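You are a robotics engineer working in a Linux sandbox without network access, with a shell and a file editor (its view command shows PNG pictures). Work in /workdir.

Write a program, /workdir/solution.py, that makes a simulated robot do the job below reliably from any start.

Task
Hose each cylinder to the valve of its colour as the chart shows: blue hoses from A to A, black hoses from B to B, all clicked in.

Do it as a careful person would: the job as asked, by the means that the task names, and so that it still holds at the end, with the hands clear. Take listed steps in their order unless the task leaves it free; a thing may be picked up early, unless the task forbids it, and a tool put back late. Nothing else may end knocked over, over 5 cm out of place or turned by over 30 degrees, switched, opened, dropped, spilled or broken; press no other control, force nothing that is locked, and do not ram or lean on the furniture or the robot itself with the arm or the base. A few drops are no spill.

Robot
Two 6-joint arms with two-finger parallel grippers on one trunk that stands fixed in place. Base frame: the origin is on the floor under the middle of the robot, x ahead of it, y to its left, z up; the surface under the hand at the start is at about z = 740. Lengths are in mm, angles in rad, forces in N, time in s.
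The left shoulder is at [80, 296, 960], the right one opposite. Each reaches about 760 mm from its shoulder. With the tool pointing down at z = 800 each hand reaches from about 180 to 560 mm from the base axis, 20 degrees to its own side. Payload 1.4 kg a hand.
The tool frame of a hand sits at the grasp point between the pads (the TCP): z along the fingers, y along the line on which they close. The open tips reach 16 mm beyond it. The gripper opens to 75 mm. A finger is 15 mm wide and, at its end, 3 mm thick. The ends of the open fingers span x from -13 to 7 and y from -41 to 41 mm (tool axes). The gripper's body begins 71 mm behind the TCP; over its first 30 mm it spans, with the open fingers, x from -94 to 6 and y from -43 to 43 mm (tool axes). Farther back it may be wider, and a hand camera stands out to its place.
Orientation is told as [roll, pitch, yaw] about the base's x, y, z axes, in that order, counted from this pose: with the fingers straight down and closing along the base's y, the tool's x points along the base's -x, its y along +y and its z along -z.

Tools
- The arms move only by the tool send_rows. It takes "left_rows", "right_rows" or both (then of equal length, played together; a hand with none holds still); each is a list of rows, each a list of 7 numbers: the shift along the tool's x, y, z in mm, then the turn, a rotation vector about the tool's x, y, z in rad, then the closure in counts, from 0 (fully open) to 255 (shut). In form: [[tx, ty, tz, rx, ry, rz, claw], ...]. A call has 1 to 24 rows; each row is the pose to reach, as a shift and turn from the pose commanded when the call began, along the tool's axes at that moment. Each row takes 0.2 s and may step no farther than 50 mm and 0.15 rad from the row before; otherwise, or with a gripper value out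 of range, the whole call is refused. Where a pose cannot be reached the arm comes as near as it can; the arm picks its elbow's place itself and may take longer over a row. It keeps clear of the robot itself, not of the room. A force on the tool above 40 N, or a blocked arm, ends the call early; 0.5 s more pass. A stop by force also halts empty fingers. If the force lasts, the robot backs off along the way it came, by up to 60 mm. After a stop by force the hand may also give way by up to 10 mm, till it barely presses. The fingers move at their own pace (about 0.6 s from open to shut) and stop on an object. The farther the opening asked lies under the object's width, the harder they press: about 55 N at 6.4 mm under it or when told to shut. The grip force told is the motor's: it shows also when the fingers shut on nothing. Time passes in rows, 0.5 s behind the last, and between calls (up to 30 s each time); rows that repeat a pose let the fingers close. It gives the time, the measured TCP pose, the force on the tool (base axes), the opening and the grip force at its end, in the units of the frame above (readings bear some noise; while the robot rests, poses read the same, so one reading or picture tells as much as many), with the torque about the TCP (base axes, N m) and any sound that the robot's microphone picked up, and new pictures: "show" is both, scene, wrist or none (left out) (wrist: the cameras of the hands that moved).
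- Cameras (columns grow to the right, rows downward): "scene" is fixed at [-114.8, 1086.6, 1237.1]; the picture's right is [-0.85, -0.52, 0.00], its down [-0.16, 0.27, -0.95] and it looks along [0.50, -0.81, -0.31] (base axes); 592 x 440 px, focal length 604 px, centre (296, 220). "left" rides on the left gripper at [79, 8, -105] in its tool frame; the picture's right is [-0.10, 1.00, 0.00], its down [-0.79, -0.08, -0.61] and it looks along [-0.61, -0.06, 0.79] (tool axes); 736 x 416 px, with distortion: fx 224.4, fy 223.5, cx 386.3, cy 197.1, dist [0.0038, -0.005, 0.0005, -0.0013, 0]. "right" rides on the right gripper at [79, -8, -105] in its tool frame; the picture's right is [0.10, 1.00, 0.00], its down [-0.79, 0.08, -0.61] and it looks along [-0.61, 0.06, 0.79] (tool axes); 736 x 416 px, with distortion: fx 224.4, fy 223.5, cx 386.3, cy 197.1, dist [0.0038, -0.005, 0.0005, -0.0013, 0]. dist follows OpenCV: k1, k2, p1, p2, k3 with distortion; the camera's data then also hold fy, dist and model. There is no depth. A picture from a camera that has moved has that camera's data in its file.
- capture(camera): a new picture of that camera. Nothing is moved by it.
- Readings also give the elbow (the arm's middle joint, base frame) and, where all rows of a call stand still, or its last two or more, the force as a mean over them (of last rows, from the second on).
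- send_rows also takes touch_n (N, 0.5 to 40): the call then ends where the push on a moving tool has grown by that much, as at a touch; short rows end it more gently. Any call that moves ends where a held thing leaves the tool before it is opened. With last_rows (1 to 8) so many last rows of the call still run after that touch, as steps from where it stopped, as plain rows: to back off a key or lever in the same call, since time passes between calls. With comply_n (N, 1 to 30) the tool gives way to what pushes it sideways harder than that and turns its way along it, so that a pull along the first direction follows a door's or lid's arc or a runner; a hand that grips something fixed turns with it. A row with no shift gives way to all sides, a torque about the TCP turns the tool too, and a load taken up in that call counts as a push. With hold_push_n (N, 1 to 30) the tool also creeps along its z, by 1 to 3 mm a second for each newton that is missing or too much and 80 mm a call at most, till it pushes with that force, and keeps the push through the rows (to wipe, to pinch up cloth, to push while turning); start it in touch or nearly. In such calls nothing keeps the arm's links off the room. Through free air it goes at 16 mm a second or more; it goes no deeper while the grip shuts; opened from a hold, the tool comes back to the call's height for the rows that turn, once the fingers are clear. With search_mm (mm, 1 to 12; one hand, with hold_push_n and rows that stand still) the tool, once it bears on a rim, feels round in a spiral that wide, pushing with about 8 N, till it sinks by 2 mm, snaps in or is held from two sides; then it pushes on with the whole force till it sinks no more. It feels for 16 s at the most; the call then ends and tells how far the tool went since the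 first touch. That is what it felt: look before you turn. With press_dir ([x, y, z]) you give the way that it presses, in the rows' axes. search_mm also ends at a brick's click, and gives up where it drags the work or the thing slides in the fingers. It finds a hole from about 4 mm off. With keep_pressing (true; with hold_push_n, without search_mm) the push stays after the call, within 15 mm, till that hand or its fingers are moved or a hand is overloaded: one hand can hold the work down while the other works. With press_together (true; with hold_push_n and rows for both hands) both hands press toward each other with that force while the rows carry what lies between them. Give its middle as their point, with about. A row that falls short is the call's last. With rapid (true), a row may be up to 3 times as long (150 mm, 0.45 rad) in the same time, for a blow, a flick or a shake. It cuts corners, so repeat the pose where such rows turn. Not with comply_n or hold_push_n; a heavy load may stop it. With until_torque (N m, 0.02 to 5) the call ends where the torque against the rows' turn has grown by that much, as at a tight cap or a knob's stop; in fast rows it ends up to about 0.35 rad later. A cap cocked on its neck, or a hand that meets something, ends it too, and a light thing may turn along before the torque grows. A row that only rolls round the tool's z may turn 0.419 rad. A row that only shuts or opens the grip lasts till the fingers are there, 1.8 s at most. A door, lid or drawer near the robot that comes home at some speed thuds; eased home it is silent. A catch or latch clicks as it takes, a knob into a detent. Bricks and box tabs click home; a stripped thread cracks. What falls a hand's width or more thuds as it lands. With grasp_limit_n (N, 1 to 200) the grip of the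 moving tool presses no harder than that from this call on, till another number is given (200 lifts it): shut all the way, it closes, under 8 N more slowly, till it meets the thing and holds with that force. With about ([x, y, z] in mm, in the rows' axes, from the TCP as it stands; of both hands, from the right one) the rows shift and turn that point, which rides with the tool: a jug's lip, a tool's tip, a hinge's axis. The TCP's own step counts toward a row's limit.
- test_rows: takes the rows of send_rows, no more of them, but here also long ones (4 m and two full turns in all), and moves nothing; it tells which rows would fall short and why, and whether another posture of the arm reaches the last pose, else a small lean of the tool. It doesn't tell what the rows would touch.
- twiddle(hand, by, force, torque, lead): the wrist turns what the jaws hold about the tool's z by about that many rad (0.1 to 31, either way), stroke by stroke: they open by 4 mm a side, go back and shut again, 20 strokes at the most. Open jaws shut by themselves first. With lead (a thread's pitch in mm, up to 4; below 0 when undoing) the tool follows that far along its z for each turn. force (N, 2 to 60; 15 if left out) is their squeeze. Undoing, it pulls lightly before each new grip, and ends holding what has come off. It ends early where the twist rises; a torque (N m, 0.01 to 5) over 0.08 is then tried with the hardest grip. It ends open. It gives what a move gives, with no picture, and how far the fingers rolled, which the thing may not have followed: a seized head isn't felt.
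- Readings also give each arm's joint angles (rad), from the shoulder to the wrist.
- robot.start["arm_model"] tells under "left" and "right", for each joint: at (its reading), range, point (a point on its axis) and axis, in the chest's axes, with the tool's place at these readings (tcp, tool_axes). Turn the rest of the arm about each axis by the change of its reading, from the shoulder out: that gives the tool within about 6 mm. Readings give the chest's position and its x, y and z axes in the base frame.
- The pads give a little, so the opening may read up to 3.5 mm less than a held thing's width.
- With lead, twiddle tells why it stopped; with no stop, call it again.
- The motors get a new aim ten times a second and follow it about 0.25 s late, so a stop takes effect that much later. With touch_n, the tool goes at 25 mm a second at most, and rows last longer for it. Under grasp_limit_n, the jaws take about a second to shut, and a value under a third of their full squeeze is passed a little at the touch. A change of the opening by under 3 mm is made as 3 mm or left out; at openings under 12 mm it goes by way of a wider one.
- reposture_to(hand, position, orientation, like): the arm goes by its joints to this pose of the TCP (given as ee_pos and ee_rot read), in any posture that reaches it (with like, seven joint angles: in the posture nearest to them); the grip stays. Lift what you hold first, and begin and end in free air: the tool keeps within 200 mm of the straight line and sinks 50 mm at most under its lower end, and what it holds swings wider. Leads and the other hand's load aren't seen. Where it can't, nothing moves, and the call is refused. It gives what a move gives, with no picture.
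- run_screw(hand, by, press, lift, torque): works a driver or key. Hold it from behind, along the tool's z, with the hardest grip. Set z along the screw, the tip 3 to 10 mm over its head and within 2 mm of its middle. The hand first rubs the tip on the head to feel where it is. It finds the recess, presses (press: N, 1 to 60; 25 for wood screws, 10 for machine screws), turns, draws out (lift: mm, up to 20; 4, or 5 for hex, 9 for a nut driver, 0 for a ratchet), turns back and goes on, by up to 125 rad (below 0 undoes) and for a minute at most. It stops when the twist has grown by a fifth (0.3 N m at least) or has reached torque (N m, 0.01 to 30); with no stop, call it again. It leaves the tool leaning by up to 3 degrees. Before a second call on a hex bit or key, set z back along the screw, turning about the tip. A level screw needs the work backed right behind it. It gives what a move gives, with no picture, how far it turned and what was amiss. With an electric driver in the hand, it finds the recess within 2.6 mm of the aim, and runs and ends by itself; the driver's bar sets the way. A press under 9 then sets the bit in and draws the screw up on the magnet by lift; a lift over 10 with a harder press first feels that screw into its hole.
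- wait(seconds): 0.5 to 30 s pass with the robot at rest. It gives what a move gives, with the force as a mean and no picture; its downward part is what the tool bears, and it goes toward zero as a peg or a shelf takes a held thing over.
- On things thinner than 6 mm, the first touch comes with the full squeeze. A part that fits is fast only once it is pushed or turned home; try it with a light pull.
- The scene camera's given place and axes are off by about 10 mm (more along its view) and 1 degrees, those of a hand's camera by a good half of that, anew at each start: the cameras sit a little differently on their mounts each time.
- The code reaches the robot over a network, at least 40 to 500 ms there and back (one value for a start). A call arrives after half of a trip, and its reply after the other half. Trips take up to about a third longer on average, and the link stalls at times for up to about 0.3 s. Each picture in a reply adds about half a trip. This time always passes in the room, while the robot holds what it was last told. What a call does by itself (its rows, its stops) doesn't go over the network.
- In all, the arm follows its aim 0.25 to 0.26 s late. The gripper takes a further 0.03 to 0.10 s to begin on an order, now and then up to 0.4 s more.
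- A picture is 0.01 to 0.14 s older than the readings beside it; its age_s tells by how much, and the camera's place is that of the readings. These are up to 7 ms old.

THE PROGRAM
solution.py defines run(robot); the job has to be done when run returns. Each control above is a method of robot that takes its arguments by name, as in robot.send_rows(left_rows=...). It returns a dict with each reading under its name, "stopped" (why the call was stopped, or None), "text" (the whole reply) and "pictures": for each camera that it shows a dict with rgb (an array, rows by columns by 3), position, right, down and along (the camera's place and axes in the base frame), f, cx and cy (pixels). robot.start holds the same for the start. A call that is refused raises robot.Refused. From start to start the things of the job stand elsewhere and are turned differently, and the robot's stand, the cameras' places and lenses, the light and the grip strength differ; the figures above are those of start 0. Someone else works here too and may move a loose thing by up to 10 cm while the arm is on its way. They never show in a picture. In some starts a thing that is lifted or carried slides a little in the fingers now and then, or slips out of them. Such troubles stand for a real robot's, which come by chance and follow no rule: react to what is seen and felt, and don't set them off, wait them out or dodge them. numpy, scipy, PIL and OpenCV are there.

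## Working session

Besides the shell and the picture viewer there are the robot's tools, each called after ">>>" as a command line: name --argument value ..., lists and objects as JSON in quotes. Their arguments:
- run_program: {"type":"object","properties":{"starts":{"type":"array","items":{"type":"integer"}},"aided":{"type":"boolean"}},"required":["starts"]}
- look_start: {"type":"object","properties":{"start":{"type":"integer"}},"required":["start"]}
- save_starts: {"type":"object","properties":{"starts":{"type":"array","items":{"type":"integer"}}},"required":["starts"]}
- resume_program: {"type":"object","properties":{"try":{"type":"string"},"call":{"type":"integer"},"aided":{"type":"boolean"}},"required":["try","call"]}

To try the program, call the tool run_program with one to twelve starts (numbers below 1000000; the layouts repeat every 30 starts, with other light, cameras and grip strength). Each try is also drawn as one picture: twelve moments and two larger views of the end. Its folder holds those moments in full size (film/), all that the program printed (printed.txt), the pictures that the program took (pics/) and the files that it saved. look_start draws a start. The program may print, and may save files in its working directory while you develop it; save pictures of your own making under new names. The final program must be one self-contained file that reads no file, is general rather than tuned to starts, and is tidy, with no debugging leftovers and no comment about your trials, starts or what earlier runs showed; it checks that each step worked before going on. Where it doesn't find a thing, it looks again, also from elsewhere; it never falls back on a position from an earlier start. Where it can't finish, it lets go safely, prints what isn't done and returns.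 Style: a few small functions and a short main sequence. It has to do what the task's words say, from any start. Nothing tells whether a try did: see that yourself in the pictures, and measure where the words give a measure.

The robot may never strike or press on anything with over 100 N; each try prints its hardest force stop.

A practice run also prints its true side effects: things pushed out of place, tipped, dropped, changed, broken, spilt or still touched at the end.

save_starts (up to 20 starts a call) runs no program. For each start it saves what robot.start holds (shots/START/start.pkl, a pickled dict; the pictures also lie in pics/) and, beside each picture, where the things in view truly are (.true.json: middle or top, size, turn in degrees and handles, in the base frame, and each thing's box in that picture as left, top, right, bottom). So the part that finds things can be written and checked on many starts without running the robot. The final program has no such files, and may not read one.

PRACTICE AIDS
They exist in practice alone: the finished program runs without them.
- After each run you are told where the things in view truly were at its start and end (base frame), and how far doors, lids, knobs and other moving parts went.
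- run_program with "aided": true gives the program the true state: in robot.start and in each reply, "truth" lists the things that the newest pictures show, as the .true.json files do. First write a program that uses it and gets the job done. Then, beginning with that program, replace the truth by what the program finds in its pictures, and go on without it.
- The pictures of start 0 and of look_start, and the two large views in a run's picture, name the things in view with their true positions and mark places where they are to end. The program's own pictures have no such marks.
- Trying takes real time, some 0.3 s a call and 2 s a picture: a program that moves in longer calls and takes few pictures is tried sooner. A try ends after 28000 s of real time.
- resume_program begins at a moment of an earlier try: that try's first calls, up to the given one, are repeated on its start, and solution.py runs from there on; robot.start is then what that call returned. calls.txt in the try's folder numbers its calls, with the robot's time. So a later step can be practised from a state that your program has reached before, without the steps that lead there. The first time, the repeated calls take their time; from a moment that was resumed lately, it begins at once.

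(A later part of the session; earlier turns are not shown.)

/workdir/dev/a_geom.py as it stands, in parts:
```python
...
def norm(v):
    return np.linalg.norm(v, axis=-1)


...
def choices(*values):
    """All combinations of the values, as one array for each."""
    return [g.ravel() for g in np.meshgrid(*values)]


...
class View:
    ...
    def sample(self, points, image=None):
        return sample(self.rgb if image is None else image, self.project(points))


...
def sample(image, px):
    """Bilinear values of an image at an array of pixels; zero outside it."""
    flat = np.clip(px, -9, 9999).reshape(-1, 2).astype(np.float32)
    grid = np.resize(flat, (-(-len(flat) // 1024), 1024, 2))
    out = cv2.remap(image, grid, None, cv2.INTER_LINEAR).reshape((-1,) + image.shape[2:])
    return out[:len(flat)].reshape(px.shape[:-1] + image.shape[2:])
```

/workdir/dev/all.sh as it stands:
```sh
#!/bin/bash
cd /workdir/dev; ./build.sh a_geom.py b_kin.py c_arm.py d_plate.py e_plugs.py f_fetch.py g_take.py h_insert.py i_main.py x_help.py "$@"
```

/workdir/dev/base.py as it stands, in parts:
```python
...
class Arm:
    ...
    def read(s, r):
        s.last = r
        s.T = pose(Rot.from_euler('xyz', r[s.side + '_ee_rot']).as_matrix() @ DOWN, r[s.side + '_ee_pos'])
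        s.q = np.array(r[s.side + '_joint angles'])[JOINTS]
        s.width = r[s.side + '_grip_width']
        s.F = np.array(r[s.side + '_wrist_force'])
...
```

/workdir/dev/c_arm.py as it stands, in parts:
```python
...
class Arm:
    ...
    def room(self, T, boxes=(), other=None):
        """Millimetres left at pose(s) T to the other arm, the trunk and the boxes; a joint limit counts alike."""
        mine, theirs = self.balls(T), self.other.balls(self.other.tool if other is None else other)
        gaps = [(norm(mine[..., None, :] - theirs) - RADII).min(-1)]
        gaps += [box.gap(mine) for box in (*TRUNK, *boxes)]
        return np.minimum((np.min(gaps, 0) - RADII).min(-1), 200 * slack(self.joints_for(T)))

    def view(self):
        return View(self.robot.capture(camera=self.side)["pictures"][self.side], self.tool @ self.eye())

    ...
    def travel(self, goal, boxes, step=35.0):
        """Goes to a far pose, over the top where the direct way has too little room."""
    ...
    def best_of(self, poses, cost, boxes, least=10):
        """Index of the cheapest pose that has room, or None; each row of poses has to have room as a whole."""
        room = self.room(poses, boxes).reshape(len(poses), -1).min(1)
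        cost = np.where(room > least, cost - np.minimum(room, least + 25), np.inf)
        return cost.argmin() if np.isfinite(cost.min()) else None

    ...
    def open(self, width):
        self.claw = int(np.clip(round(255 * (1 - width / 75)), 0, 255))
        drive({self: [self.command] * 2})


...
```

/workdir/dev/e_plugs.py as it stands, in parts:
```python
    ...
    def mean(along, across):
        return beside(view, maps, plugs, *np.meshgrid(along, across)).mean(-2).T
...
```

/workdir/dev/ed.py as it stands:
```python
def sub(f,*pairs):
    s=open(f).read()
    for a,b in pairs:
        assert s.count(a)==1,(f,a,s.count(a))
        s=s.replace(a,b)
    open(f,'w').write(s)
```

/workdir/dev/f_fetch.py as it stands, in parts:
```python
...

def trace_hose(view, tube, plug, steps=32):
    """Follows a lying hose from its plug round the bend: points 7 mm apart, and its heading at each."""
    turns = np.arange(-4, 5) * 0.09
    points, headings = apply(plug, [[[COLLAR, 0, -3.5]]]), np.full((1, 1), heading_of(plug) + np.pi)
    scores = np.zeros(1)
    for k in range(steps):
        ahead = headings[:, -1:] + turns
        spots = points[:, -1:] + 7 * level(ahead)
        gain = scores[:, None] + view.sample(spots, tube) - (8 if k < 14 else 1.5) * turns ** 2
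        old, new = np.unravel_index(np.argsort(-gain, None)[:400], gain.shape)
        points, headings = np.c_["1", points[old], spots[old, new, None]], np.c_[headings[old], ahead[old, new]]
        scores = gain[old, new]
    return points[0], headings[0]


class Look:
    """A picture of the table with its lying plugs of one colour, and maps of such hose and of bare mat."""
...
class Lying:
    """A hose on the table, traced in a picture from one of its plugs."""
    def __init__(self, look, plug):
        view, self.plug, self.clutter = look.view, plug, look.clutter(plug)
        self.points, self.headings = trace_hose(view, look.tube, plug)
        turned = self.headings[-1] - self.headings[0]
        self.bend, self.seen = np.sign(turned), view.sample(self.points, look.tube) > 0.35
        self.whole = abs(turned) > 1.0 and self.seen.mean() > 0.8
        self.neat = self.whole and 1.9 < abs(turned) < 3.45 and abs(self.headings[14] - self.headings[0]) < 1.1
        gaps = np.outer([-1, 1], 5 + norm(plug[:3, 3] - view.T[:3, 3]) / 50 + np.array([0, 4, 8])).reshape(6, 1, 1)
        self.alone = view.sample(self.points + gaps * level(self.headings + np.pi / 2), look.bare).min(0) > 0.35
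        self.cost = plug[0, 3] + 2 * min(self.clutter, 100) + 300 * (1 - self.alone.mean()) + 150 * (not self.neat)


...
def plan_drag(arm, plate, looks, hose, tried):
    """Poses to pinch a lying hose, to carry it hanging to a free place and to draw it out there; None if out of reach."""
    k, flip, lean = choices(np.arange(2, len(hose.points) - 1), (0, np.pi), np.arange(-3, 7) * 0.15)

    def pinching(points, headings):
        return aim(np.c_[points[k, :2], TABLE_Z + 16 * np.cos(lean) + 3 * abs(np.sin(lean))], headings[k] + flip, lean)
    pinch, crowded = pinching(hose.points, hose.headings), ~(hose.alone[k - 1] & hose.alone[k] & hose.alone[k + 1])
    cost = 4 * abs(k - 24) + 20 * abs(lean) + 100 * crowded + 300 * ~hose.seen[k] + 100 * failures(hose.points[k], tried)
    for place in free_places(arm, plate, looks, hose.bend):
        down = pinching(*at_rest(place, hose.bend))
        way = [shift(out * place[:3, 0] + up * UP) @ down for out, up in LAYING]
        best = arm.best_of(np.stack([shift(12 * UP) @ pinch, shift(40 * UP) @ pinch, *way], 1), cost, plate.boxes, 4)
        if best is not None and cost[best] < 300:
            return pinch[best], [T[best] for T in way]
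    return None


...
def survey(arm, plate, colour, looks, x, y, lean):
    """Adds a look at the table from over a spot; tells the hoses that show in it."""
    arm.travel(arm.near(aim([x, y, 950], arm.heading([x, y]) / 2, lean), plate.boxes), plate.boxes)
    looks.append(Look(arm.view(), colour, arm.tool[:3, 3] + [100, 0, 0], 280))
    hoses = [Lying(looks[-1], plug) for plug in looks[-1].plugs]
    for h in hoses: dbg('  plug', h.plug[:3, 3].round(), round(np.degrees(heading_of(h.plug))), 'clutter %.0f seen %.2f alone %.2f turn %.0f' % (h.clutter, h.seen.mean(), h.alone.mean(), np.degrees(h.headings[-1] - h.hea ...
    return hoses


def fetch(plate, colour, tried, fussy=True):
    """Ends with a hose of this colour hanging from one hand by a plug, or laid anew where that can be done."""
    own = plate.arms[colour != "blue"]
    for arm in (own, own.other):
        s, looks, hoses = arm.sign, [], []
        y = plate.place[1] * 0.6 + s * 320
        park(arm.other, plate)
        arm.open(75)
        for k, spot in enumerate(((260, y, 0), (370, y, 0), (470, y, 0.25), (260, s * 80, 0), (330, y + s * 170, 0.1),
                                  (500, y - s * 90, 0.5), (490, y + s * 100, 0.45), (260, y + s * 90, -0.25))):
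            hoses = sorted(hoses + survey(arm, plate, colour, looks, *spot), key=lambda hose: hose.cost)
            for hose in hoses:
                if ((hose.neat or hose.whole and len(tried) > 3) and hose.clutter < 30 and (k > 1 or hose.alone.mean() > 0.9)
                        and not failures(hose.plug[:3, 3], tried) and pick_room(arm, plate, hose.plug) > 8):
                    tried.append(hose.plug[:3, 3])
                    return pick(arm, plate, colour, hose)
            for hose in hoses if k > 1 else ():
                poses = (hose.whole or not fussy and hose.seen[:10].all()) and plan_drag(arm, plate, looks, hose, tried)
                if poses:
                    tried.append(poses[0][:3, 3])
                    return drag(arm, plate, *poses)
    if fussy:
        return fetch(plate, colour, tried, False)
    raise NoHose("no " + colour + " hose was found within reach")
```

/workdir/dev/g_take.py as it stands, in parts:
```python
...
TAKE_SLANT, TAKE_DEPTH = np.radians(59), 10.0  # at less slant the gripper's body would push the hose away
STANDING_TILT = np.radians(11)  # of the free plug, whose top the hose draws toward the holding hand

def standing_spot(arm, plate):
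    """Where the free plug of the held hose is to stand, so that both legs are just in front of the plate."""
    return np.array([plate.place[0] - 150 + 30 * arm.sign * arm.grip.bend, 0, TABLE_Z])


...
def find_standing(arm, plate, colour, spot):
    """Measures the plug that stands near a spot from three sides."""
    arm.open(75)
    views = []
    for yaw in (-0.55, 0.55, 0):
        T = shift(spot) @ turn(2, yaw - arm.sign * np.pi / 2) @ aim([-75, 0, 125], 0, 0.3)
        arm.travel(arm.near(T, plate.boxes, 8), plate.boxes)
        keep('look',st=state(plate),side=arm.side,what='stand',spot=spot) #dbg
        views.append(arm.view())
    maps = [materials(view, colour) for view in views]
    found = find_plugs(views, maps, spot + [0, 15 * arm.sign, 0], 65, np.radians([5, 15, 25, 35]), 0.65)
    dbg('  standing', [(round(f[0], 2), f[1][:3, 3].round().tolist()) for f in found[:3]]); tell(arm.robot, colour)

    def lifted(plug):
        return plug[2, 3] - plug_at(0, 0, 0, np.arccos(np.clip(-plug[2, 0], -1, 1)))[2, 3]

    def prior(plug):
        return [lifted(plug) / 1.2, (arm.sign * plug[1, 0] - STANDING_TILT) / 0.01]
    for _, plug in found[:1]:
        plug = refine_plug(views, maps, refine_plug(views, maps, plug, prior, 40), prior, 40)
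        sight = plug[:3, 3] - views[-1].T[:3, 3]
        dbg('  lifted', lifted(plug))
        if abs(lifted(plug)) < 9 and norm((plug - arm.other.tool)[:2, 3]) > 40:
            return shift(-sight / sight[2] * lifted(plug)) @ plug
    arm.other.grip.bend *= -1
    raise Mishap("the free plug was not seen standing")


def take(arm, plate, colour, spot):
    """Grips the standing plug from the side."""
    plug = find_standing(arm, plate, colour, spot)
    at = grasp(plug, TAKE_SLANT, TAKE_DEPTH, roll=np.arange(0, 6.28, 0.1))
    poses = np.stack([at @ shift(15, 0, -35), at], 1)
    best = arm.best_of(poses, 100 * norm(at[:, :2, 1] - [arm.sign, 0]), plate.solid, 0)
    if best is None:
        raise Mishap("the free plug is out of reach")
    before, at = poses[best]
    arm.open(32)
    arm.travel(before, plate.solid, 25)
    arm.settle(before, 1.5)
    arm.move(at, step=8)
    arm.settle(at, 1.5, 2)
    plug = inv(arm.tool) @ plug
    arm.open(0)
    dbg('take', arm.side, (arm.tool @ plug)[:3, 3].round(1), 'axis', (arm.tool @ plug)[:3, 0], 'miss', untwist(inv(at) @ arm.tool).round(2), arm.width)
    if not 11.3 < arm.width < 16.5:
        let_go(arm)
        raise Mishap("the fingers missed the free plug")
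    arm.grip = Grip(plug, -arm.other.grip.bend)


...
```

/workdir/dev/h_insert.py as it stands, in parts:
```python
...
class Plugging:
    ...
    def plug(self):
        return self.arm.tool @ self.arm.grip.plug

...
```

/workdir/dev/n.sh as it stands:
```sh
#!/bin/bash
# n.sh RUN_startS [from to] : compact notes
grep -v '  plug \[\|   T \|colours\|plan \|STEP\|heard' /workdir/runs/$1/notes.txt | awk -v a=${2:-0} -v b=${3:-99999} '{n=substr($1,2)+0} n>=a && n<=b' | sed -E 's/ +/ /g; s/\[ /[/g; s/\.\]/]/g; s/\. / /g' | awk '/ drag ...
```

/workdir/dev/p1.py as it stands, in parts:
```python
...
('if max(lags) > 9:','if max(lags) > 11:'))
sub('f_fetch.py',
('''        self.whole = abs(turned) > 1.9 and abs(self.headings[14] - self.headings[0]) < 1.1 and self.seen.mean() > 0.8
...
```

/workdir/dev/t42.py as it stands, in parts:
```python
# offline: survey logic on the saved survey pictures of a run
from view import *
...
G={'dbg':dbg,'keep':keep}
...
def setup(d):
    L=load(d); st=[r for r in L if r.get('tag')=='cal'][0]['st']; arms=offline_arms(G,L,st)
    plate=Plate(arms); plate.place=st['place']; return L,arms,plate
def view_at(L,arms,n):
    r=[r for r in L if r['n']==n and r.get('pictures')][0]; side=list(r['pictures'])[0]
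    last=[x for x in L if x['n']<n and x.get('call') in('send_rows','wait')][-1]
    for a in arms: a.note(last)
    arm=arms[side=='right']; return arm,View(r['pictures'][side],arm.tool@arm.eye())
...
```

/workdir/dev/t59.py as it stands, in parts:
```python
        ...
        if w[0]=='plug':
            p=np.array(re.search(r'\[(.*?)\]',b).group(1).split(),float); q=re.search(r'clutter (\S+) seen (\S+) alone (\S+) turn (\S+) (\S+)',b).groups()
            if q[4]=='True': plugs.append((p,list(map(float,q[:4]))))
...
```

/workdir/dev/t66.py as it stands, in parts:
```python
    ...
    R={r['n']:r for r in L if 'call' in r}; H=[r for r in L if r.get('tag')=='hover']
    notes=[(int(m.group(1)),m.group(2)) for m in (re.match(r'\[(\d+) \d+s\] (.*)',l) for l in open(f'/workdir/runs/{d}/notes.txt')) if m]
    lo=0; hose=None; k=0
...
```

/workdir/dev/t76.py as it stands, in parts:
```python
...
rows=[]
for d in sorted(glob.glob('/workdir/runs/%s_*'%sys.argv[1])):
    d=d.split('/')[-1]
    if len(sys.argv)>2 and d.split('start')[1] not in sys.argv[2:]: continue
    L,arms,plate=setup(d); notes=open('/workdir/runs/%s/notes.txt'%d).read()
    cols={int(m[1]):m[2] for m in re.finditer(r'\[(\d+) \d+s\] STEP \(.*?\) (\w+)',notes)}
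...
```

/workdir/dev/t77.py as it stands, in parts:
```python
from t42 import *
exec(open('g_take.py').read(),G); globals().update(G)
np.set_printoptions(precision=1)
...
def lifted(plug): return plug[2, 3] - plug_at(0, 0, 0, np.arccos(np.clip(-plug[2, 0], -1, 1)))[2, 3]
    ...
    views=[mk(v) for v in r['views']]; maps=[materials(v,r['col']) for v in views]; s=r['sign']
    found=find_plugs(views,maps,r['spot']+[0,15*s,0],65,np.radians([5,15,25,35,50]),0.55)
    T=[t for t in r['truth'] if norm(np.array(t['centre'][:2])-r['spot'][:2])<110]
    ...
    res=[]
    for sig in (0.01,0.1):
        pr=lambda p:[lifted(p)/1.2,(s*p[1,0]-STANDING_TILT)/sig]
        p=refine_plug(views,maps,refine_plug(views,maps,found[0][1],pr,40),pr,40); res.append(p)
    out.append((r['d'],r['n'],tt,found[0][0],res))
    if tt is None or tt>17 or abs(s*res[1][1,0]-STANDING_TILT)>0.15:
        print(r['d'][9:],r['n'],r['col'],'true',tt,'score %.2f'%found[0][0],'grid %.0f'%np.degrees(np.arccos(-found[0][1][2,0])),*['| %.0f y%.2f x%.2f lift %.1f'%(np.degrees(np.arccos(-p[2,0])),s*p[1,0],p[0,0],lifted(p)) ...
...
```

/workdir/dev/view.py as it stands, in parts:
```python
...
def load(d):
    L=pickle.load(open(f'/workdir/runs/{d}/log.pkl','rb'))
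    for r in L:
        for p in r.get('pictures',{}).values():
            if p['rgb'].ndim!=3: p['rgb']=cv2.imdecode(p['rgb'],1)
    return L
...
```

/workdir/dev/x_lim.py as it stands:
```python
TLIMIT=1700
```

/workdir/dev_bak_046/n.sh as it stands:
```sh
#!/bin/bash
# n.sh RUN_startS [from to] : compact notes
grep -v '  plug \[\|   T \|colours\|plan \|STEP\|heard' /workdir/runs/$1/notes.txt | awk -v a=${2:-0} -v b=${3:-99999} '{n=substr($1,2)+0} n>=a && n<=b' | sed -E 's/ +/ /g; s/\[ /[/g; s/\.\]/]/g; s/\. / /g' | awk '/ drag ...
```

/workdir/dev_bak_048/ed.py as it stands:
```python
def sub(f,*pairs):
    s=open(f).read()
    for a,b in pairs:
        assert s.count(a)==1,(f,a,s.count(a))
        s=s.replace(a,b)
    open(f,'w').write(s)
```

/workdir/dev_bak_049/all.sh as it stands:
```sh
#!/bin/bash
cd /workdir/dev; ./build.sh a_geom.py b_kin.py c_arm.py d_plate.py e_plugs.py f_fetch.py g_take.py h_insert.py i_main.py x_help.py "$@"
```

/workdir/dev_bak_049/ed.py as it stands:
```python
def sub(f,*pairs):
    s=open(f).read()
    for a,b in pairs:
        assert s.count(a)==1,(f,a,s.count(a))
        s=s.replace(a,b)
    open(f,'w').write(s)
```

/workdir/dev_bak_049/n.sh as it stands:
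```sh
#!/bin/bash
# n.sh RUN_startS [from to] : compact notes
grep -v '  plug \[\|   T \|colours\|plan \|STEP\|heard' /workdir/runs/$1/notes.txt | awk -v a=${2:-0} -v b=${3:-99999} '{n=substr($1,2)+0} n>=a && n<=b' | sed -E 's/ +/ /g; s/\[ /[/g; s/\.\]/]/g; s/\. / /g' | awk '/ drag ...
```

```bash
cd /workdir/dev; python3 - <<'EOF'
from ed import sub
sub('g_take.py',
("plate.place[0] - 150 + 30 * arm.sign * arm.grip.bend","max(plate.place[0] - 165, 240) + 30 * arm.sign * arm.grip.bend"),
("""        return [lifted(plug) / 1.2, (arm.sign * plug[1, 0] - STANDING_TILT) / 0.01]
""","""        more = arm.sign * plug[1, 0] - STANDING_TILT
        return [lifted(plug) / 1.2, more / (0.1 if more > 0 else 0.01)]
"""),
("abs(lifted(plug)) < 9 ","abs(lifted(plug)) < 12 "),
("STANDING_TILT = np.radians(11)  # of the free plug, whose top the hose draws toward the holding hand","STANDING_TILT = np.radians(11)  # the hose draws the free plug's top at least so far toward the holding hand"),
("""    best = arm.best_of(poses, 100 * norm(at[:, :2, 1] - [arm.sign, 0]), plate.solid, 0)
""","""    in_hoses = np.maximum(-arm.room(poses, plate.boxes).min(1), 0)
    best = arm.best_of(poses, 100 * norm(at[:, :2, 1] - [arm.sign, 0]) + 3 * in_hoses, plate.solid, 0)
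"""),
("arm.travel(before, plate.solid, 25)","arm.travel(before, plate.boxes, 25)"))
EOF
sed -i 's/np.radians(\[5,15,25,35,50\]),0.55/np.radians([5,15,25,35]),0.65/; s/for sig in (0.01,0.1):/for sig in (0.01,0.1):/; s|pr=lambda p:\[lifted(p)/1.2,(s\*p\[1,0\]-STANDING_TILT)/sig\]|pr=lambda p:[lifted(p)/1.2,(s*p[1,0]-STANDING_TILT)/(sig if s*p[1,0]>STANDING_TILT else 0.01)]|' t77.py; sed -i 's/if tt is None or tt>17 or abs/if abs/; s/>0.15:/>0.04:/' t77.py; python3 t77.py | grep -v none
cat > t78.py <<'EOF'
# picks: crossings along the full length against how the free plug stood afterwards
from t42 import *
import re
G['trace_hose'].__defaults__=(int(sys.argv[1]),)
ims=[]
for d in sorted(sum([glob.glob('/workdir/runs/%s_*'%r) for r in sys.argv[2].split(',')],[])):
    d=d.split('/')[-1]
    L,arms,plate=setup(d); notes=open('/workdir/runs/%s/notes.txt'%d).read().split('\n'); D=0; cur=None
    for l in notes:
        m=re.match(r'\[(\d+) \d+s\] (.*)',l)
        if not m: continue
        n=int(m[1]); w=m[2].split()
        if w[0]=='STEP': step=n; col=w[3]
        if w[0]=='pinch': D=1
        if w[0]=='pick':
            p=np.array(re.search(r'\[(.*?)\]',m[2]).group(1).split(),float)
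            ns=[r['n'] for r in L if r.get('call')=='capture' and step<r['n']<n and w[1] in r['pictures']][:-1]
            hs=[]
            for k in ns:
                arm,v=view_at(L,arms,k); lk=Look(v,col,p,40)
                hs+=[(Lying(lk,q),k) for q in lk.plugs if norm(q[:3,3]-p)<15]
            if not hs: continue
            h,k=min(hs,key=lambda h:(~h[0].alone).sum()+(~h[0].seen).sum())
            cur='%s %d D%d %s '%(d[2:].replace('_start',':'),k,D,col[:3])+''.join('.' if a and s else 'x' if s else '?' if a else '#' for a,s in zip(h.alone,h.seen)); D=0
        elif cur and w[0] in('MISHAP','drag'): print(cur,'ok' if w[0]=='drag' else m[2][7:35]); cur=None
EOF
python3 t78.py 50 049
```

```text
102 1034 black true None score 0.86 grid 25 | 23 y0.19 x0.34 lift 2.8 | 25 y0.24 x0.34 lift 3.6
105 304 black true 13 score 0.82 grid 35 | 7 y-0.01 x0.12 lift 1.8 | 7 y-0.01 x0.12 lift 1.8
105 751 black true None score 0.82 grid 35 | 20 y-0.34 x0.00 lift 1.8 | 20 y-0.34 x0.00 lift 1.8
68 699 black true 31 score 0.70 grid 35 | 11 y0.19 x-0.04 lift -9.2 | 36 y0.58 x-0.09 lift -0.8
74 291 black true 40 score 0.91 grid 35 | 11 y0.20 x0.01 lift -5.3 | 31 y0.52 x0.06 lift -0.0
74 312 black true 31 score 0.89 grid 25 | 19 y0.20 x0.26 lift -1.8 | 32 y0.42 x0.31 lift 1.2
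74 334 black true 27 score 0.76 grid 35 | 23 y0.19 x0.35 lift 0.1 | 26 y0.23 x0.36 lift 0.3
74 553 black true 4 score 0.88 grid 5 | 9 y0.15 x-0.03 lift 5.9 | 9 y0.15 x-0.03 lift 5.9
74 573 black true 18 score 0.86 grid 15 | 25 y-0.41 x-0.13 lift 2.4 | 25 y-0.41 x-0.13 lift 2.4
74 586 black true 18 score 0.88 grid 15 | 24 y-0.39 x-0.11 lift 1.6 | 24 y-0.39 x-0.11 lift 1.6
74 800 black true 42 score 0.79 grid 35 | 24 y0.20 x-0.35 lift -2.4 | 34 y0.46 x-0.31 lift 1.0
74 921 black true 41 score 0.79 grid 35 | 24 y0.20 x-0.36 lift -2.3 | 36 y0.48 x-0.34 lift 1.1
74 1085 black true 39 score 0.83 grid 35 | 24 y0.20 x-0.36 lift -1.6 | 32 y0.41 x-0.32 lift 0.8
81 930 black true 31 score 0.75 grid 35 | 23 y0.19 x-0.34 lift -7.8 | 26 y0.26 x-0.35 lift -7.8
95 62 black true 39 score 0.71 grid 35 | 18 y0.20 x0.23 lift -5.0 | 51 y0.75 x0.18 lift 0.6
95 88 black true 22 score 0.76 grid 35 | 11 y0.19 x-0.02 lift -8.8 | 46 y0.71 x0.10 lift -0.1
0 tilt err [-6.3 -0.1  0.7  1.8  2.5  3.8  6.9] lift [-1.4 -0.1  2.5  5.9  8.3]
1 tilt err [-6.3 -0.1  0.7  1.8  2.5  3.8  7.1] lift [-1.4 -0.1  2.6  5.9  8.3]
score [0.8 0.8 0.9 0.9]
9:102 69 D1 blu ..........................................xxxxxxxx# ok
9:102 176 D0 bla ....................xxxxxxxx..xxx...............xxx ok
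9:102 308 D1 blu ...........................................x....x?? ok
9:102 452 D1 bla ................................................xxx ok
9:102 667 D1 bla ...........................x.....................xx ok
9:102 909 D0 bla ...................................xxxxxxxxxx#xxxx# the free plug was not seen s
9:102 1000 D1 bla ...............................................xxxx a move was stopped: stopped 
9:105 47 D0 bla ................................................x## ok
9:105 153 D0 blu ...............................................#### ok
9:105 287 D1 bla ................................................x#x ok
9:105 401 D0 blu x...............................................??? ok
9:105 545 D1 bla ................................................xxx ok
9:105 812 D0 bla .............................................xxxxxx ok
9:105 991 D1 blu ...............................x................x## ok
9:109 48 D0 bla ..................................xx............xxx ok
9:109 153 D0 blu .................................................x# ok
9:109 275 D0 bla ...............................................xxxx ok
9:109 379 D0 blu x..............................................xx## ok
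9:109 506 D1 bla ................................................xxx ok
9:109 646 D1 blu x...............................xx..............x?# ok
9:113 48 D0 bla ?...............................................xxx ok
9:113 159 D0 blu ...........................xxxxxxx..............xx# ok
9:113 271 D0 bla ?...............................................x#x ok
9:113 402 D1 blu ........................................xx#x....x## ok
9:113 554 D1 bla ..............................................xxxxx the fingers missed the free 
9:113 802 D1 blu ................................................x?# ok
9:68 43 D0 bla .................................xxxxxxx........xxx ok
9:68 152 D0 blu .........xxxxxxxxxxxxxx............................ ok
9:68 268 D0 bla .................................................x# ok
9:68 385 D0 blu ...................................xx###........x## ok
9:68 532 D1 bla ?...............................................xxx ok
9:68 907 D1 blu ................................................x## ok
9:71 43 D0 bla .......xx.....x.x..................xx............xx ok
9:71 165 D0 blu x..............................................x?## ok
9:71 276 D0 bla ................................................xxx the free plug was not seen s
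9:71 342 D1 bla ?...............................................x#x ok
9:71 452 D0 blu ..............xxxxx.xxxxxxxxxxxx..............x.?#? the fingers missed the free 
9:71 554 D1 blu ................................................x## the free plug is out of reac
9:71 657 D1 blu ..........xxxxxxx........xxx##??????????##x.xxxxxxx the free plug was not seen s
9:71 813 D1 blu ........................xx......................xx# ok
9:74 44 D0 bla ................................................xx# ok
9:74 158 D0 blu ..........................xxx.....................? ok
9:74 271 D0 bla .........xxxxxx#####xx......x.xxxxxxxxxxx........xx the fingers missed the free 
9:74 384 D1 bla .................................................xx ok
9:74 764 D1 bla .......###?..xxx......................x....x##x.... the fingers missed the lying
9:74 784 D0 bla ................................xx##xxxxxxx.x###### ok
9:81 45 D0 blu .............................xx.................x## ok
9:81 156 D0 bla ?...........xxx...............xx............x###??? ok
9:81 305 D1 blu ..............................................xxx## ok
9:81 425 D1 bla ............................................x...xxx ok
9:81 565 D1 bla ......................................x####?....xxx ok
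9:81 914 D1 bla .................................................xx ok
9:92 46 D0 bla ?...............................................xxx ok
9:92 151 D0 blu x.......................xx......................x## ok
9:92 261 D0 bla ................................x####?..........xxx ok
9:92 376 D0 blu ................................................xx# ok
9:92 524 D1 bla ?...............................................xxx ok
9:92 1043 D1 bla ..................................................x the free plug was not seen s
9:95 46 D0 bla .............................xx....x.....xxxx....x# the free plug was not seen s
9:95 137 D1 bla .................................xx##?..........x## ok
9:95 238 D0 blu ...........xxxxxx..xxxxxx.#x.xxxx.............###?? ok
9:95 373 D1 bla ................................................xxx ok
9:95 649 D0 blu ..................................................# ok
9:95 837 D1 bla ......#x#xxxxxxxxxx.............xx?????????????#### the fingers missed the lying
9:95 986 D1 bla .................................xx?############### ok
9:96 46 D0 bla .................................................xx ok
9:96 148 D0 blu .................................................?? ok
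9:99 49 D0 bla ............................xxx.....xxxxx........#x ok
9:99 152 D0 blu ................................................xx# ok
9:99 259 D0 bla ................................................xxx ok
9:99 366 D0 blu .................................................?# ok
9:99 499 D1 bla .................................................xx ok
9:99 612 D0 blu .................................................## ok
```

```bash
cd /workdir/dev; python3 - <<'EOF'
from ed import sub
sub('f_fetch.py',
("def trace_hose(view, tube, plug, steps=32):","def trace_hose(view, tube, plug, steps=44):"),
("gain = scores[:, None] + view.sample(spots, tube) - (8 if k < 14 else 1.5) * turns ** 2","gain = scores[:, None] + view.sample(spots, tube) - (1.5 if 14 <= k < 34 else 8) * turns ** 2"),
("""        turned = self.headings[-1] - self.headings[0]
""","""        turned = self.headings[32] - self.headings[0]
"""),
("self.whole = abs(turned) > 1.0 and self.seen.mean() > 0.8","self.whole = abs(turned) > 1.0 and self.seen[:33].mean() > 0.8"),
("""        self.cost = plug[0, 3]""","""        self.crossed = (~self.alone[1:]).sum() > 1
        self.cost = plug[0, 3]"""),
("k, flip, lean = choices(np.arange(2, len(hose.points) - 1), (0, np.pi)","k, flip, lean = choices(np.arange(2, 32), (0, np.pi)"),
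("""hose.clutter < 30 and (k > 1 or hose.alone.mean() > 0.9)
""","""hose.clutter < 30
                        and (not hose.crossed or k > 2 or k > 1 and len(tried) > 1)
"""),
("np.degrees(h.headings[-1] - h.headings[0])), h.neat,","np.degrees(h.headings[32] - h.headings[0])), h.neat, 'X' * int(h.crossed),"))
EOF
python3 t78.py 44 049 | awk '{n=gsub(/[x#?]/,"&",$5); if (n>0) print}' | cut -c1-90 | head -50
```

```text
9:102 69 D1 blu .........................................xxxx ok
9:102 174 D0 bla ...................xxxx##xxx................. ok
9:102 667 D1 bla ...........................x................. ok
9:102 909 D0 bla ...................................xxxxxxxxxx the free plug was not seen 
9:105 401 D0 blu x............................................ ok
9:105 991 D1 blu ...............................x............. ok
9:109 48 D0 bla ..................................xx......... ok
9:109 379 D0 blu x............................................ ok
9:109 646 D1 blu x...............................xx........... ok
9:113 48 D0 bla ?............................................ ok
9:113 159 D0 blu ...........................xxxxxxx........... ok
9:113 271 D0 bla ?............................................ ok
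9:113 402 D1 blu ........................................xx#.. ok
9:68 43 D0 bla .................................xxxxxxx..... ok
9:68 152 D0 blu .........xxxxxxxxxxxxxx...................... ok
9:68 385 D0 blu ...................................xx###..... ok
9:68 532 D1 bla ?............................................ ok
9:71 43 D0 bla .......xx.....x.x..................xxx....... ok
9:71 165 D0 blu x............................................ ok
9:71 342 D1 bla ?............................................ ok
9:71 452 D0 blu ..............xxxxx...x.xxxxxxxx............. the fingers missed the free
9:71 657 D1 blu ..........xxxxxxx........xxx##??????????##xx# the free plug was not seen s
9:71 813 D1 blu ........................xx................... ok
9:74 158 D0 blu ..........................xxx................ ok
9:74 271 D0 bla .........xxxxxx#####xx......x.xxxxxxxxxxx.... the fingers missed the free
9:74 764 D1 bla .......####..xxx......................x....x# the fingers missed the lying
9:74 784 D0 bla ................................xx##xxxxx#### ok
9:81 45 D0 blu .............................xx.............. ok
9:81 156 D0 bla ?...........xxx...............xx............. ok
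9:81 425 D1 bla ............................................x ok
9:81 565 D1 bla ......................................x####?. ok
9:92 46 D0 bla ?............................................ ok
9:92 151 D0 blu x.......................xx................... ok
9:92 261 D0 bla ................................x####?....... ok
9:92 524 D1 bla ?............................................ ok
9:92 1043 D1 bla .........................................x#?? the free plug was not seen 
9:95 46 D0 bla .............................xx....x.....xxxx the free plug was not seen s
9:95 137 D1 bla .................................x###?....... ok
9:95 238 D0 blu ...........xxxxxx..xxxxxx.#x.xxxx...........x ok
9:95 837 D1 bla ......#x#xxxxxxxxxx.............xx??????????? the fingers missed the lying
9:95 986 D1 bla .................................xx?######### ok
9:99 49 D0 bla ............................xxx.....x#xxx.... ok
```

```bash
cd /workdir/dev; sed -i 's/self.crossed = (~self.alone\[1:\]).sum() > 1/self.crossed = (~self.alone).sum() > 3/' f_fetch.py; echo "TLIMIT=330" > x_lim.py; ./all.sh x_lim.py; python3 -m pyflakes ../solution.py 2>/dev/null | head
```

```text
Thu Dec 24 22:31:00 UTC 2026
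```

>>> run_program --starts '[96]' --aided true

```text
start 96: the program ran to its end; ended at 434 s after 283 calls; force stops 1, the hardest at 40 N; side effects: none; picture: runs/051_start96/film.png
truly, at the start (base frame, mm): blue air hose middle [325.0, 363.0, 744.0]; blue hose plug middle [288.0, 266.0, 746.0], turned -3.0 degrees; blue hose plug middle [350.0, 263.0, 746.0], turned -3.0 degrees; blue air hose middle [434.0, 409.0, 744.0]; blue hose plug middle [393.0, 315.0, 746.0], turned -6.0 degrees; blue hose plug middle [455.0, 308.0, 746.0], turned -6.0 degrees; blue air hose middle [497.0, 352.0, 744.0]; blue hose plug middle [479.0, 245.0, 746.0], turned 20.0 degrees; blue hose plug middle [537.0, 267.0, 746.0], turned 20.0 degrees; black air hose middle [313.0, -319.0, 744.0]; black hose plug middle [302.0, -217.0, 746.0], turned -12.0 degrees; black hose plug middle [363.0, -229.0, 746.0], turned -12.0 degrees; black air hose middle [418.0, -335.0, 744.0]; black hose plug middle [401.0, -233.0, 746.0], turned -8.0 degrees; black hose plug middle [462.0, -242.0, 746.0], turned -8.0 degrees; black air hose middle [612.0, -356.0, 744.0]
truly, at the end (base frame, mm): blue air hose middle [477.0, 75.0, 880.0]; blue hose plug middle [506.0, 144.0, 788.0], turned -153.0 degrees; blue hose plug middle [450.0, 5.0, 787.0], turned 158.0 degrees; blue hose plug middle [393.0, 315.0, 746.0], turned -6.0 degrees; blue hose plug middle [479.0, 245.0, 746.0], turned 20.0 degrees; black air hose middle [480.0, 4.0, 874.0]; black hose plug middle [450.0, -89.0, 788.0], turned 180.0 degrees; black hose plug middle [506.0, 92.0, 787.0], turned 172.0 degrees; black air hose middle [416.0, -333.0, 744.0]; black hose plug middle [399.0, -229.0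, 746.0], turned -9.0 degrees; black hose plug middle [462.0, -242.0, 746.0], turned -8.0 degrees; black air hose middle [612.0, -356.0, 744.0]; black hose plug middle [563.0, -265.0, 746.0], turned 11.0 degrees; black hose plug middle [624.0, -253.0, 746.0], turned 11.0 degrees
TimeoutError
```

```bash
cd /workdir/dev; W=220 ./n.sh 051_start96 0 300 | grep -v "  plug\|   T" | head -60
```

```text
[43 82s] chart [204 50 -38] -5.73 101.27
[43 82s] plate [459.741 16.955 777.836 -0.022] 0.94 19
[57 109s] pick right [308 -205 747] clutter 1 0 miss [-0.2 0.1 -3.7] 13.4 [0.6 1.3 0.1]
[70 145s] standing [(0.86, [267.0, -7.0, 741.0]), (0.76, [264.0, -40.0, 741.0])]
[70 145s] lifted 2.26
[76 155s] take left [264.9 -9.6 740.4] axis [0.122 0.188 -0.975] miss [-0.22 1.02 0.45 -0 -0 -0 ] 13.4
[80 160s] top q0.72[-2.2 0.2] q0.54[2.2 -2.2]
[88 170s] land left [8.9 -2.1 2.9] [11.2 -1.3 5.5] [-0 -0.01 -0 -0 -0 -0 ] q0.62[-2.2 0.2] 13.4 8 
[101 184s] drag left 59 hole -3.9 [11.1 -2.2 0.8] ..4.. 3.5:[-2.5 0.1 0.6] 4.0:[-2.6 0.1 0.7] side 0.4 upright 6.3
[106 189s] land right [11.6 -2.4 7.9] [0 0 0 0 0 0] q0.68[1.8 -2.2] 13.4 4 
[117 201s] drag right 56 hole -0.3 [8.7 1.1 -0.7] ..3.. 3.5:[0.3 -0.1 -1.2] 4.0:[0.3 -0.1 -1.4] side -0.2 upright 5.3
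[118 203s] pulse left 1.1 25 [-1 -1 -4.7] [0.3 -2.1 -10.8] sunk 12.5 True
[120 208s] pulse right 1.1 25 [2.2 0.7 -5.3] [2.4 1.1 -11.4] sunk 11.7 True
[153 240s] DONE (9, 7) True
[165 264s] pick left [298 240 747] clutter 0 0 miss [0.3 -0.1 -4.3] 13.7 [-0.4 -0.5 -0.3]
[178 298s] standing [(0.98, [266.0, 4.0, 741.0]), (0.77, [267.0, 27.0, 741.0])]
[178 298s] lifted 2.35
[183 307s] take right [269.2 8.8 742.3] axis [0.175 -0.186 -0.967] miss [-2.41 -1.95 -0.13 0 -0 -0 ] 13.2
[187 312s] top q0.75[-1 0.7] q0.73[0.2 -1.2]
[193 322s] land right [7.5 1.7 5.9] [0 0 0 0 0 0] q0.56[0.5 -1.2] 13.2 7 
[208 338s] drag right 59 hole -3.2 [7.9 1.5 0.5] ..5.. 4.5:[-2.3 -0.5 -0.4] 4.5:[-2.3 -0.4 -1 ] side -0.7 upright 6.7
[213 344s] land left [10.8 0.3 5.9] [0 0 0 0 0 0] q0.66[-1.2 0.5] 13.4 6 
[226 358s] drag left 56 hole 1.2 [9.7 -1.1 -1.3] ..4.. 4.0:[2.7 -0.3 -1.9] 4.0:[2.7 -0.2 -2.3] side 0.6 upright 4.3
[227 360s] pulse right 1.1 25 [-0.1 0 -4.8] [1.5 0.3 -8.5] sunk 10.5 True
[229 364s] pulse left 1.1 25 [6.2 -1.7 -3.8] [4.2 -2.1 -11 ] sunk 9.9 True
[264 399s] crept right [14, 12, 14, 13, 13, 12, 12, 13, 13, 13, 12, 11, 10]
[264 399s] DONE (8, 6) True
[281 430s] pick right [405 -224 747] clutter 3 0 miss [-5.7 -5.1 -1.5] 9.8 [0 0.5 0.8]
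[281 430s] MISHAP the fingers missed the lying plug
Traceback (most recent call last):
 File "solution.py", line 1470, in run
 try: _run(REC[0])
 ~~~~^^^^^^^^
 File "solution.py", line 1412, in run
 finish(plate, steps)
 ~~~~~~^^^^^^^^^^^^^^
 File "solution.py", line 1417, in finish
 connect(plate, hose, stances)
 ~~~~~~~^^^^^^^^^^^^^^^^^^^^^^
 File "solution.py", line 1382, in connect
 if robot_time() > TLIMIT: raise TimeoutError #dbg
 ^^^^^^^^^^^^^^^^^^
TimeoutError

cpu 27
```

```bash
cd /workdir/dev; grep -n ">>" ../runs/051_start96/notes.txt | cut -c1-260; grep "^\[2[6-8]" ../runs/051_start96/notes.txt | cut -c1-200; python3 t25.py 051 96:275,276,277 2>&1 | tail -3; cat t25.py
```

```text
24:[118 203s]   >> heard: snap
26:[120 208s]   >> heard: snap
49:[227 360s]   >> heard: snap | stopped in row 6 (right hand): the force on the tool passed its limit at 40 N (the readings are from after the stop); the commanded pose is now the measured one
51:[229 364s]   >> heard: snap
[264 399s]   crept right [14, 12, 14, 13, 13, 12, 12, 13, 13, 13, 12, 11, 10]
[264 399s] DONE (8, 6) True
[264 399s] STEP (5, 3) black []
[268 407s]   plug [ 460. -236.  747.] 79 clutter 7 seen 0.42 alone 0.87 turn -21 False X room 102
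[268 407s]   plug [ 401. -226.  747.] 79 clutter 6 seen 0.42 alone 0.96 turn -10 False  room 103
[268 407s]   plug [ 550. -261.  747.] 99 clutter 0 seen 0.91 alone 0.84 turn 180 True X room -134
[270 411s]   plug [ 403. -224.  747.] 80 clutter 3 seen 1.00 alone 1.00 turn 175 True  room 105
[270 411s]   plug [ 463. -234.  747.] 80 clutter 3 seen 1.00 alone 1.00 turn -170 True  room 103
[270 411s]   plug [ 555. -258.  747.] 99 clutter 3 seen 0.38 alone 0.38 turn 10 False X room -139
[270 411s]   plug [ 615. -248.  747.] 98 clutter 12 seen 0.44 alone 0.60 turn -26 False X room -319
[281 430s] pick right [ 405. -224.  747.] clutter 3 0 miss [-5.7 -5.1 -1.5] 9.8 [0.  0.5 0.8]
[281 430s] MISHAP the fingers missed the lying plug
96 274 [([506, 144, 788], 3), ([450, 5, 787], 2), ([450, -89, 788], 4), ([506, 92, 787], 2)]
96 274 [([506, 144, 788], 3), ([450, 5, 787], 2), ([450, -89, 788], 4), ([506, 92, 787], 2)]
96 274 [([506, 144, 788], 3), ([450, 5, 787], 2), ([450, -89, 788], 4), ([506, 92, 787], 2)]
from view import *
import os
if os.path.exists("/workdir/v/m.png"): os.remove("/workdir/v/m.png")
ims=[]
for a in sys.argv[2:]:
    s,ns=a.split(':')
    S={r['n']:(c,p,r) for c,p,r in shots(sys.argv[1]+'_start'+s)}
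    for n in map(int,ns.split(',')):
        n=max(k for k in S if k<=n); c,p,r=S[n]; im=bgr(p); cv2.putText(im,'%s:%d %s'%(s,n,c),(5,15),0,0.5,(0,255,255),1); ims.append(im)
        print(s,n,[(np.array(t['centre'],int).tolist(),t.get('tilt')) for t in r.get('truth',[]) if 'plug' in t['name'] and (abs(t['centre'][1])<150 or t['centre'][2]>750)])
mont(ims,'/workdir/v/m.png',2)
```

```bash
cd /workdir/dev; python3 - <<'EOF'
from view import *
L=load('051_start96')
for r in L:
    if 272<=r['n']<=282 and r.get('call')=='send_rows': print(r['n'],r['right_ee_pos'],r['right_ee_rot'],r['right_wrist_force'],r['right_grip_width'],len(r['kw']['right_rows']),np.round(r['kw']['right_rows'][-1],2))
    if r['n']==274 and r.get('truth'): print([(t['name'],t['centre']) for t in r['truth'] if 'black' in t['name']])
EOF
python3 t25.py 051 96:270,274 >/dev/null
```

```text
272 [384.1, -300.0, 834.9] [-0.056, 0.545, -1.773] [1.0, 0.0, 0.4] 22.7 16 [-20.17   5.48 118.91  -0.5    0.46   1.68 177.  ]
273 [383.9, -303.2, 788.6] [-0.052, 0.545, -1.777] [-0.2, -0.5, 0.3] 22.7 3 [-27.67   1.34  41.74   0.     0.     0.   177.  ]
[('black air hose', [480.0, 4.0, 874.0]), ('black hose plug', [450.0, -89.0, 788.0]), ('black hose plug', [506.0, 92.0, 787.0]), ('black air hose', [418.0, -335.0, 744.0]), ('black hose plug', [401.0, -233.0, 746.0]), ('black hose plug', [462.0, -242.0, 746.0]), ('black air hose', [612.0, -356.0, 744.0]), ('black hose plug', [563.0, -265.0, 746.0]), ('black hose plug', [624.0, -253.0, 746.0])]
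275 [389.6, -248.9, 780.2] [-0.061, 0.548, -1.763] [1.3, -1.2, -0.6] 22.7 3 [ 45.45   0.87  30.23   0.01  -0.    -0.01 177.  ]
276 [402.3, -245.9, 785.2] [-0.021, 0.585, -1.749] [-0.6, -0.3, 0.1] 22.7 2 [  7.12   9.02   1.58  -0.03   0.03  -0.01 177.  ]
277 [401.9, -242.9, 782.7] [-0.017, 0.585, -1.747] [0.6, 0.8, 0.1] 22.7 2 [  0.26  -3.07   3.59   0.01  -0.    -0.   177.  ]
278 [398.7, -242.5, 781.7] [-0.037, 0.583, -1.758] [-0.6, -0.4, 0.8] 22.7 2 [ -0.77  -2.21  -0.1    0.01  -0.     0.   177.  ]
279 [397.5, -241.9, 780.7] [-0.033, 0.583, -1.749] [-0.5, -0.7, 0.5] 22.7 2 [ -0.18   0.99  -0.88  -0.01   0.    -0.01 177.  ]
280 [393.4, -249.0, 758.0] [-0.052, 0.555, -1.764] [-0.1, 0.6, 1.0] 22.7 5 [-21.87  -4.99  17.41   0.02  -0.03   0.02 177.  ]
281 [394.1, -248.6, 758.8] [-0.049, 0.557, -1.763] [0.0, 0.5, 0.8] 9.8 2 [ -0.   0.   0.   0.   0.   0. 255.]
282 [393.2, -248.9, 757.1] [-0.058, 0.557, -1.768] [-1.0, 1.1, 0.3] 24.6 2 [ -0.   0.   0.   0.   0.   0. 170.]
```

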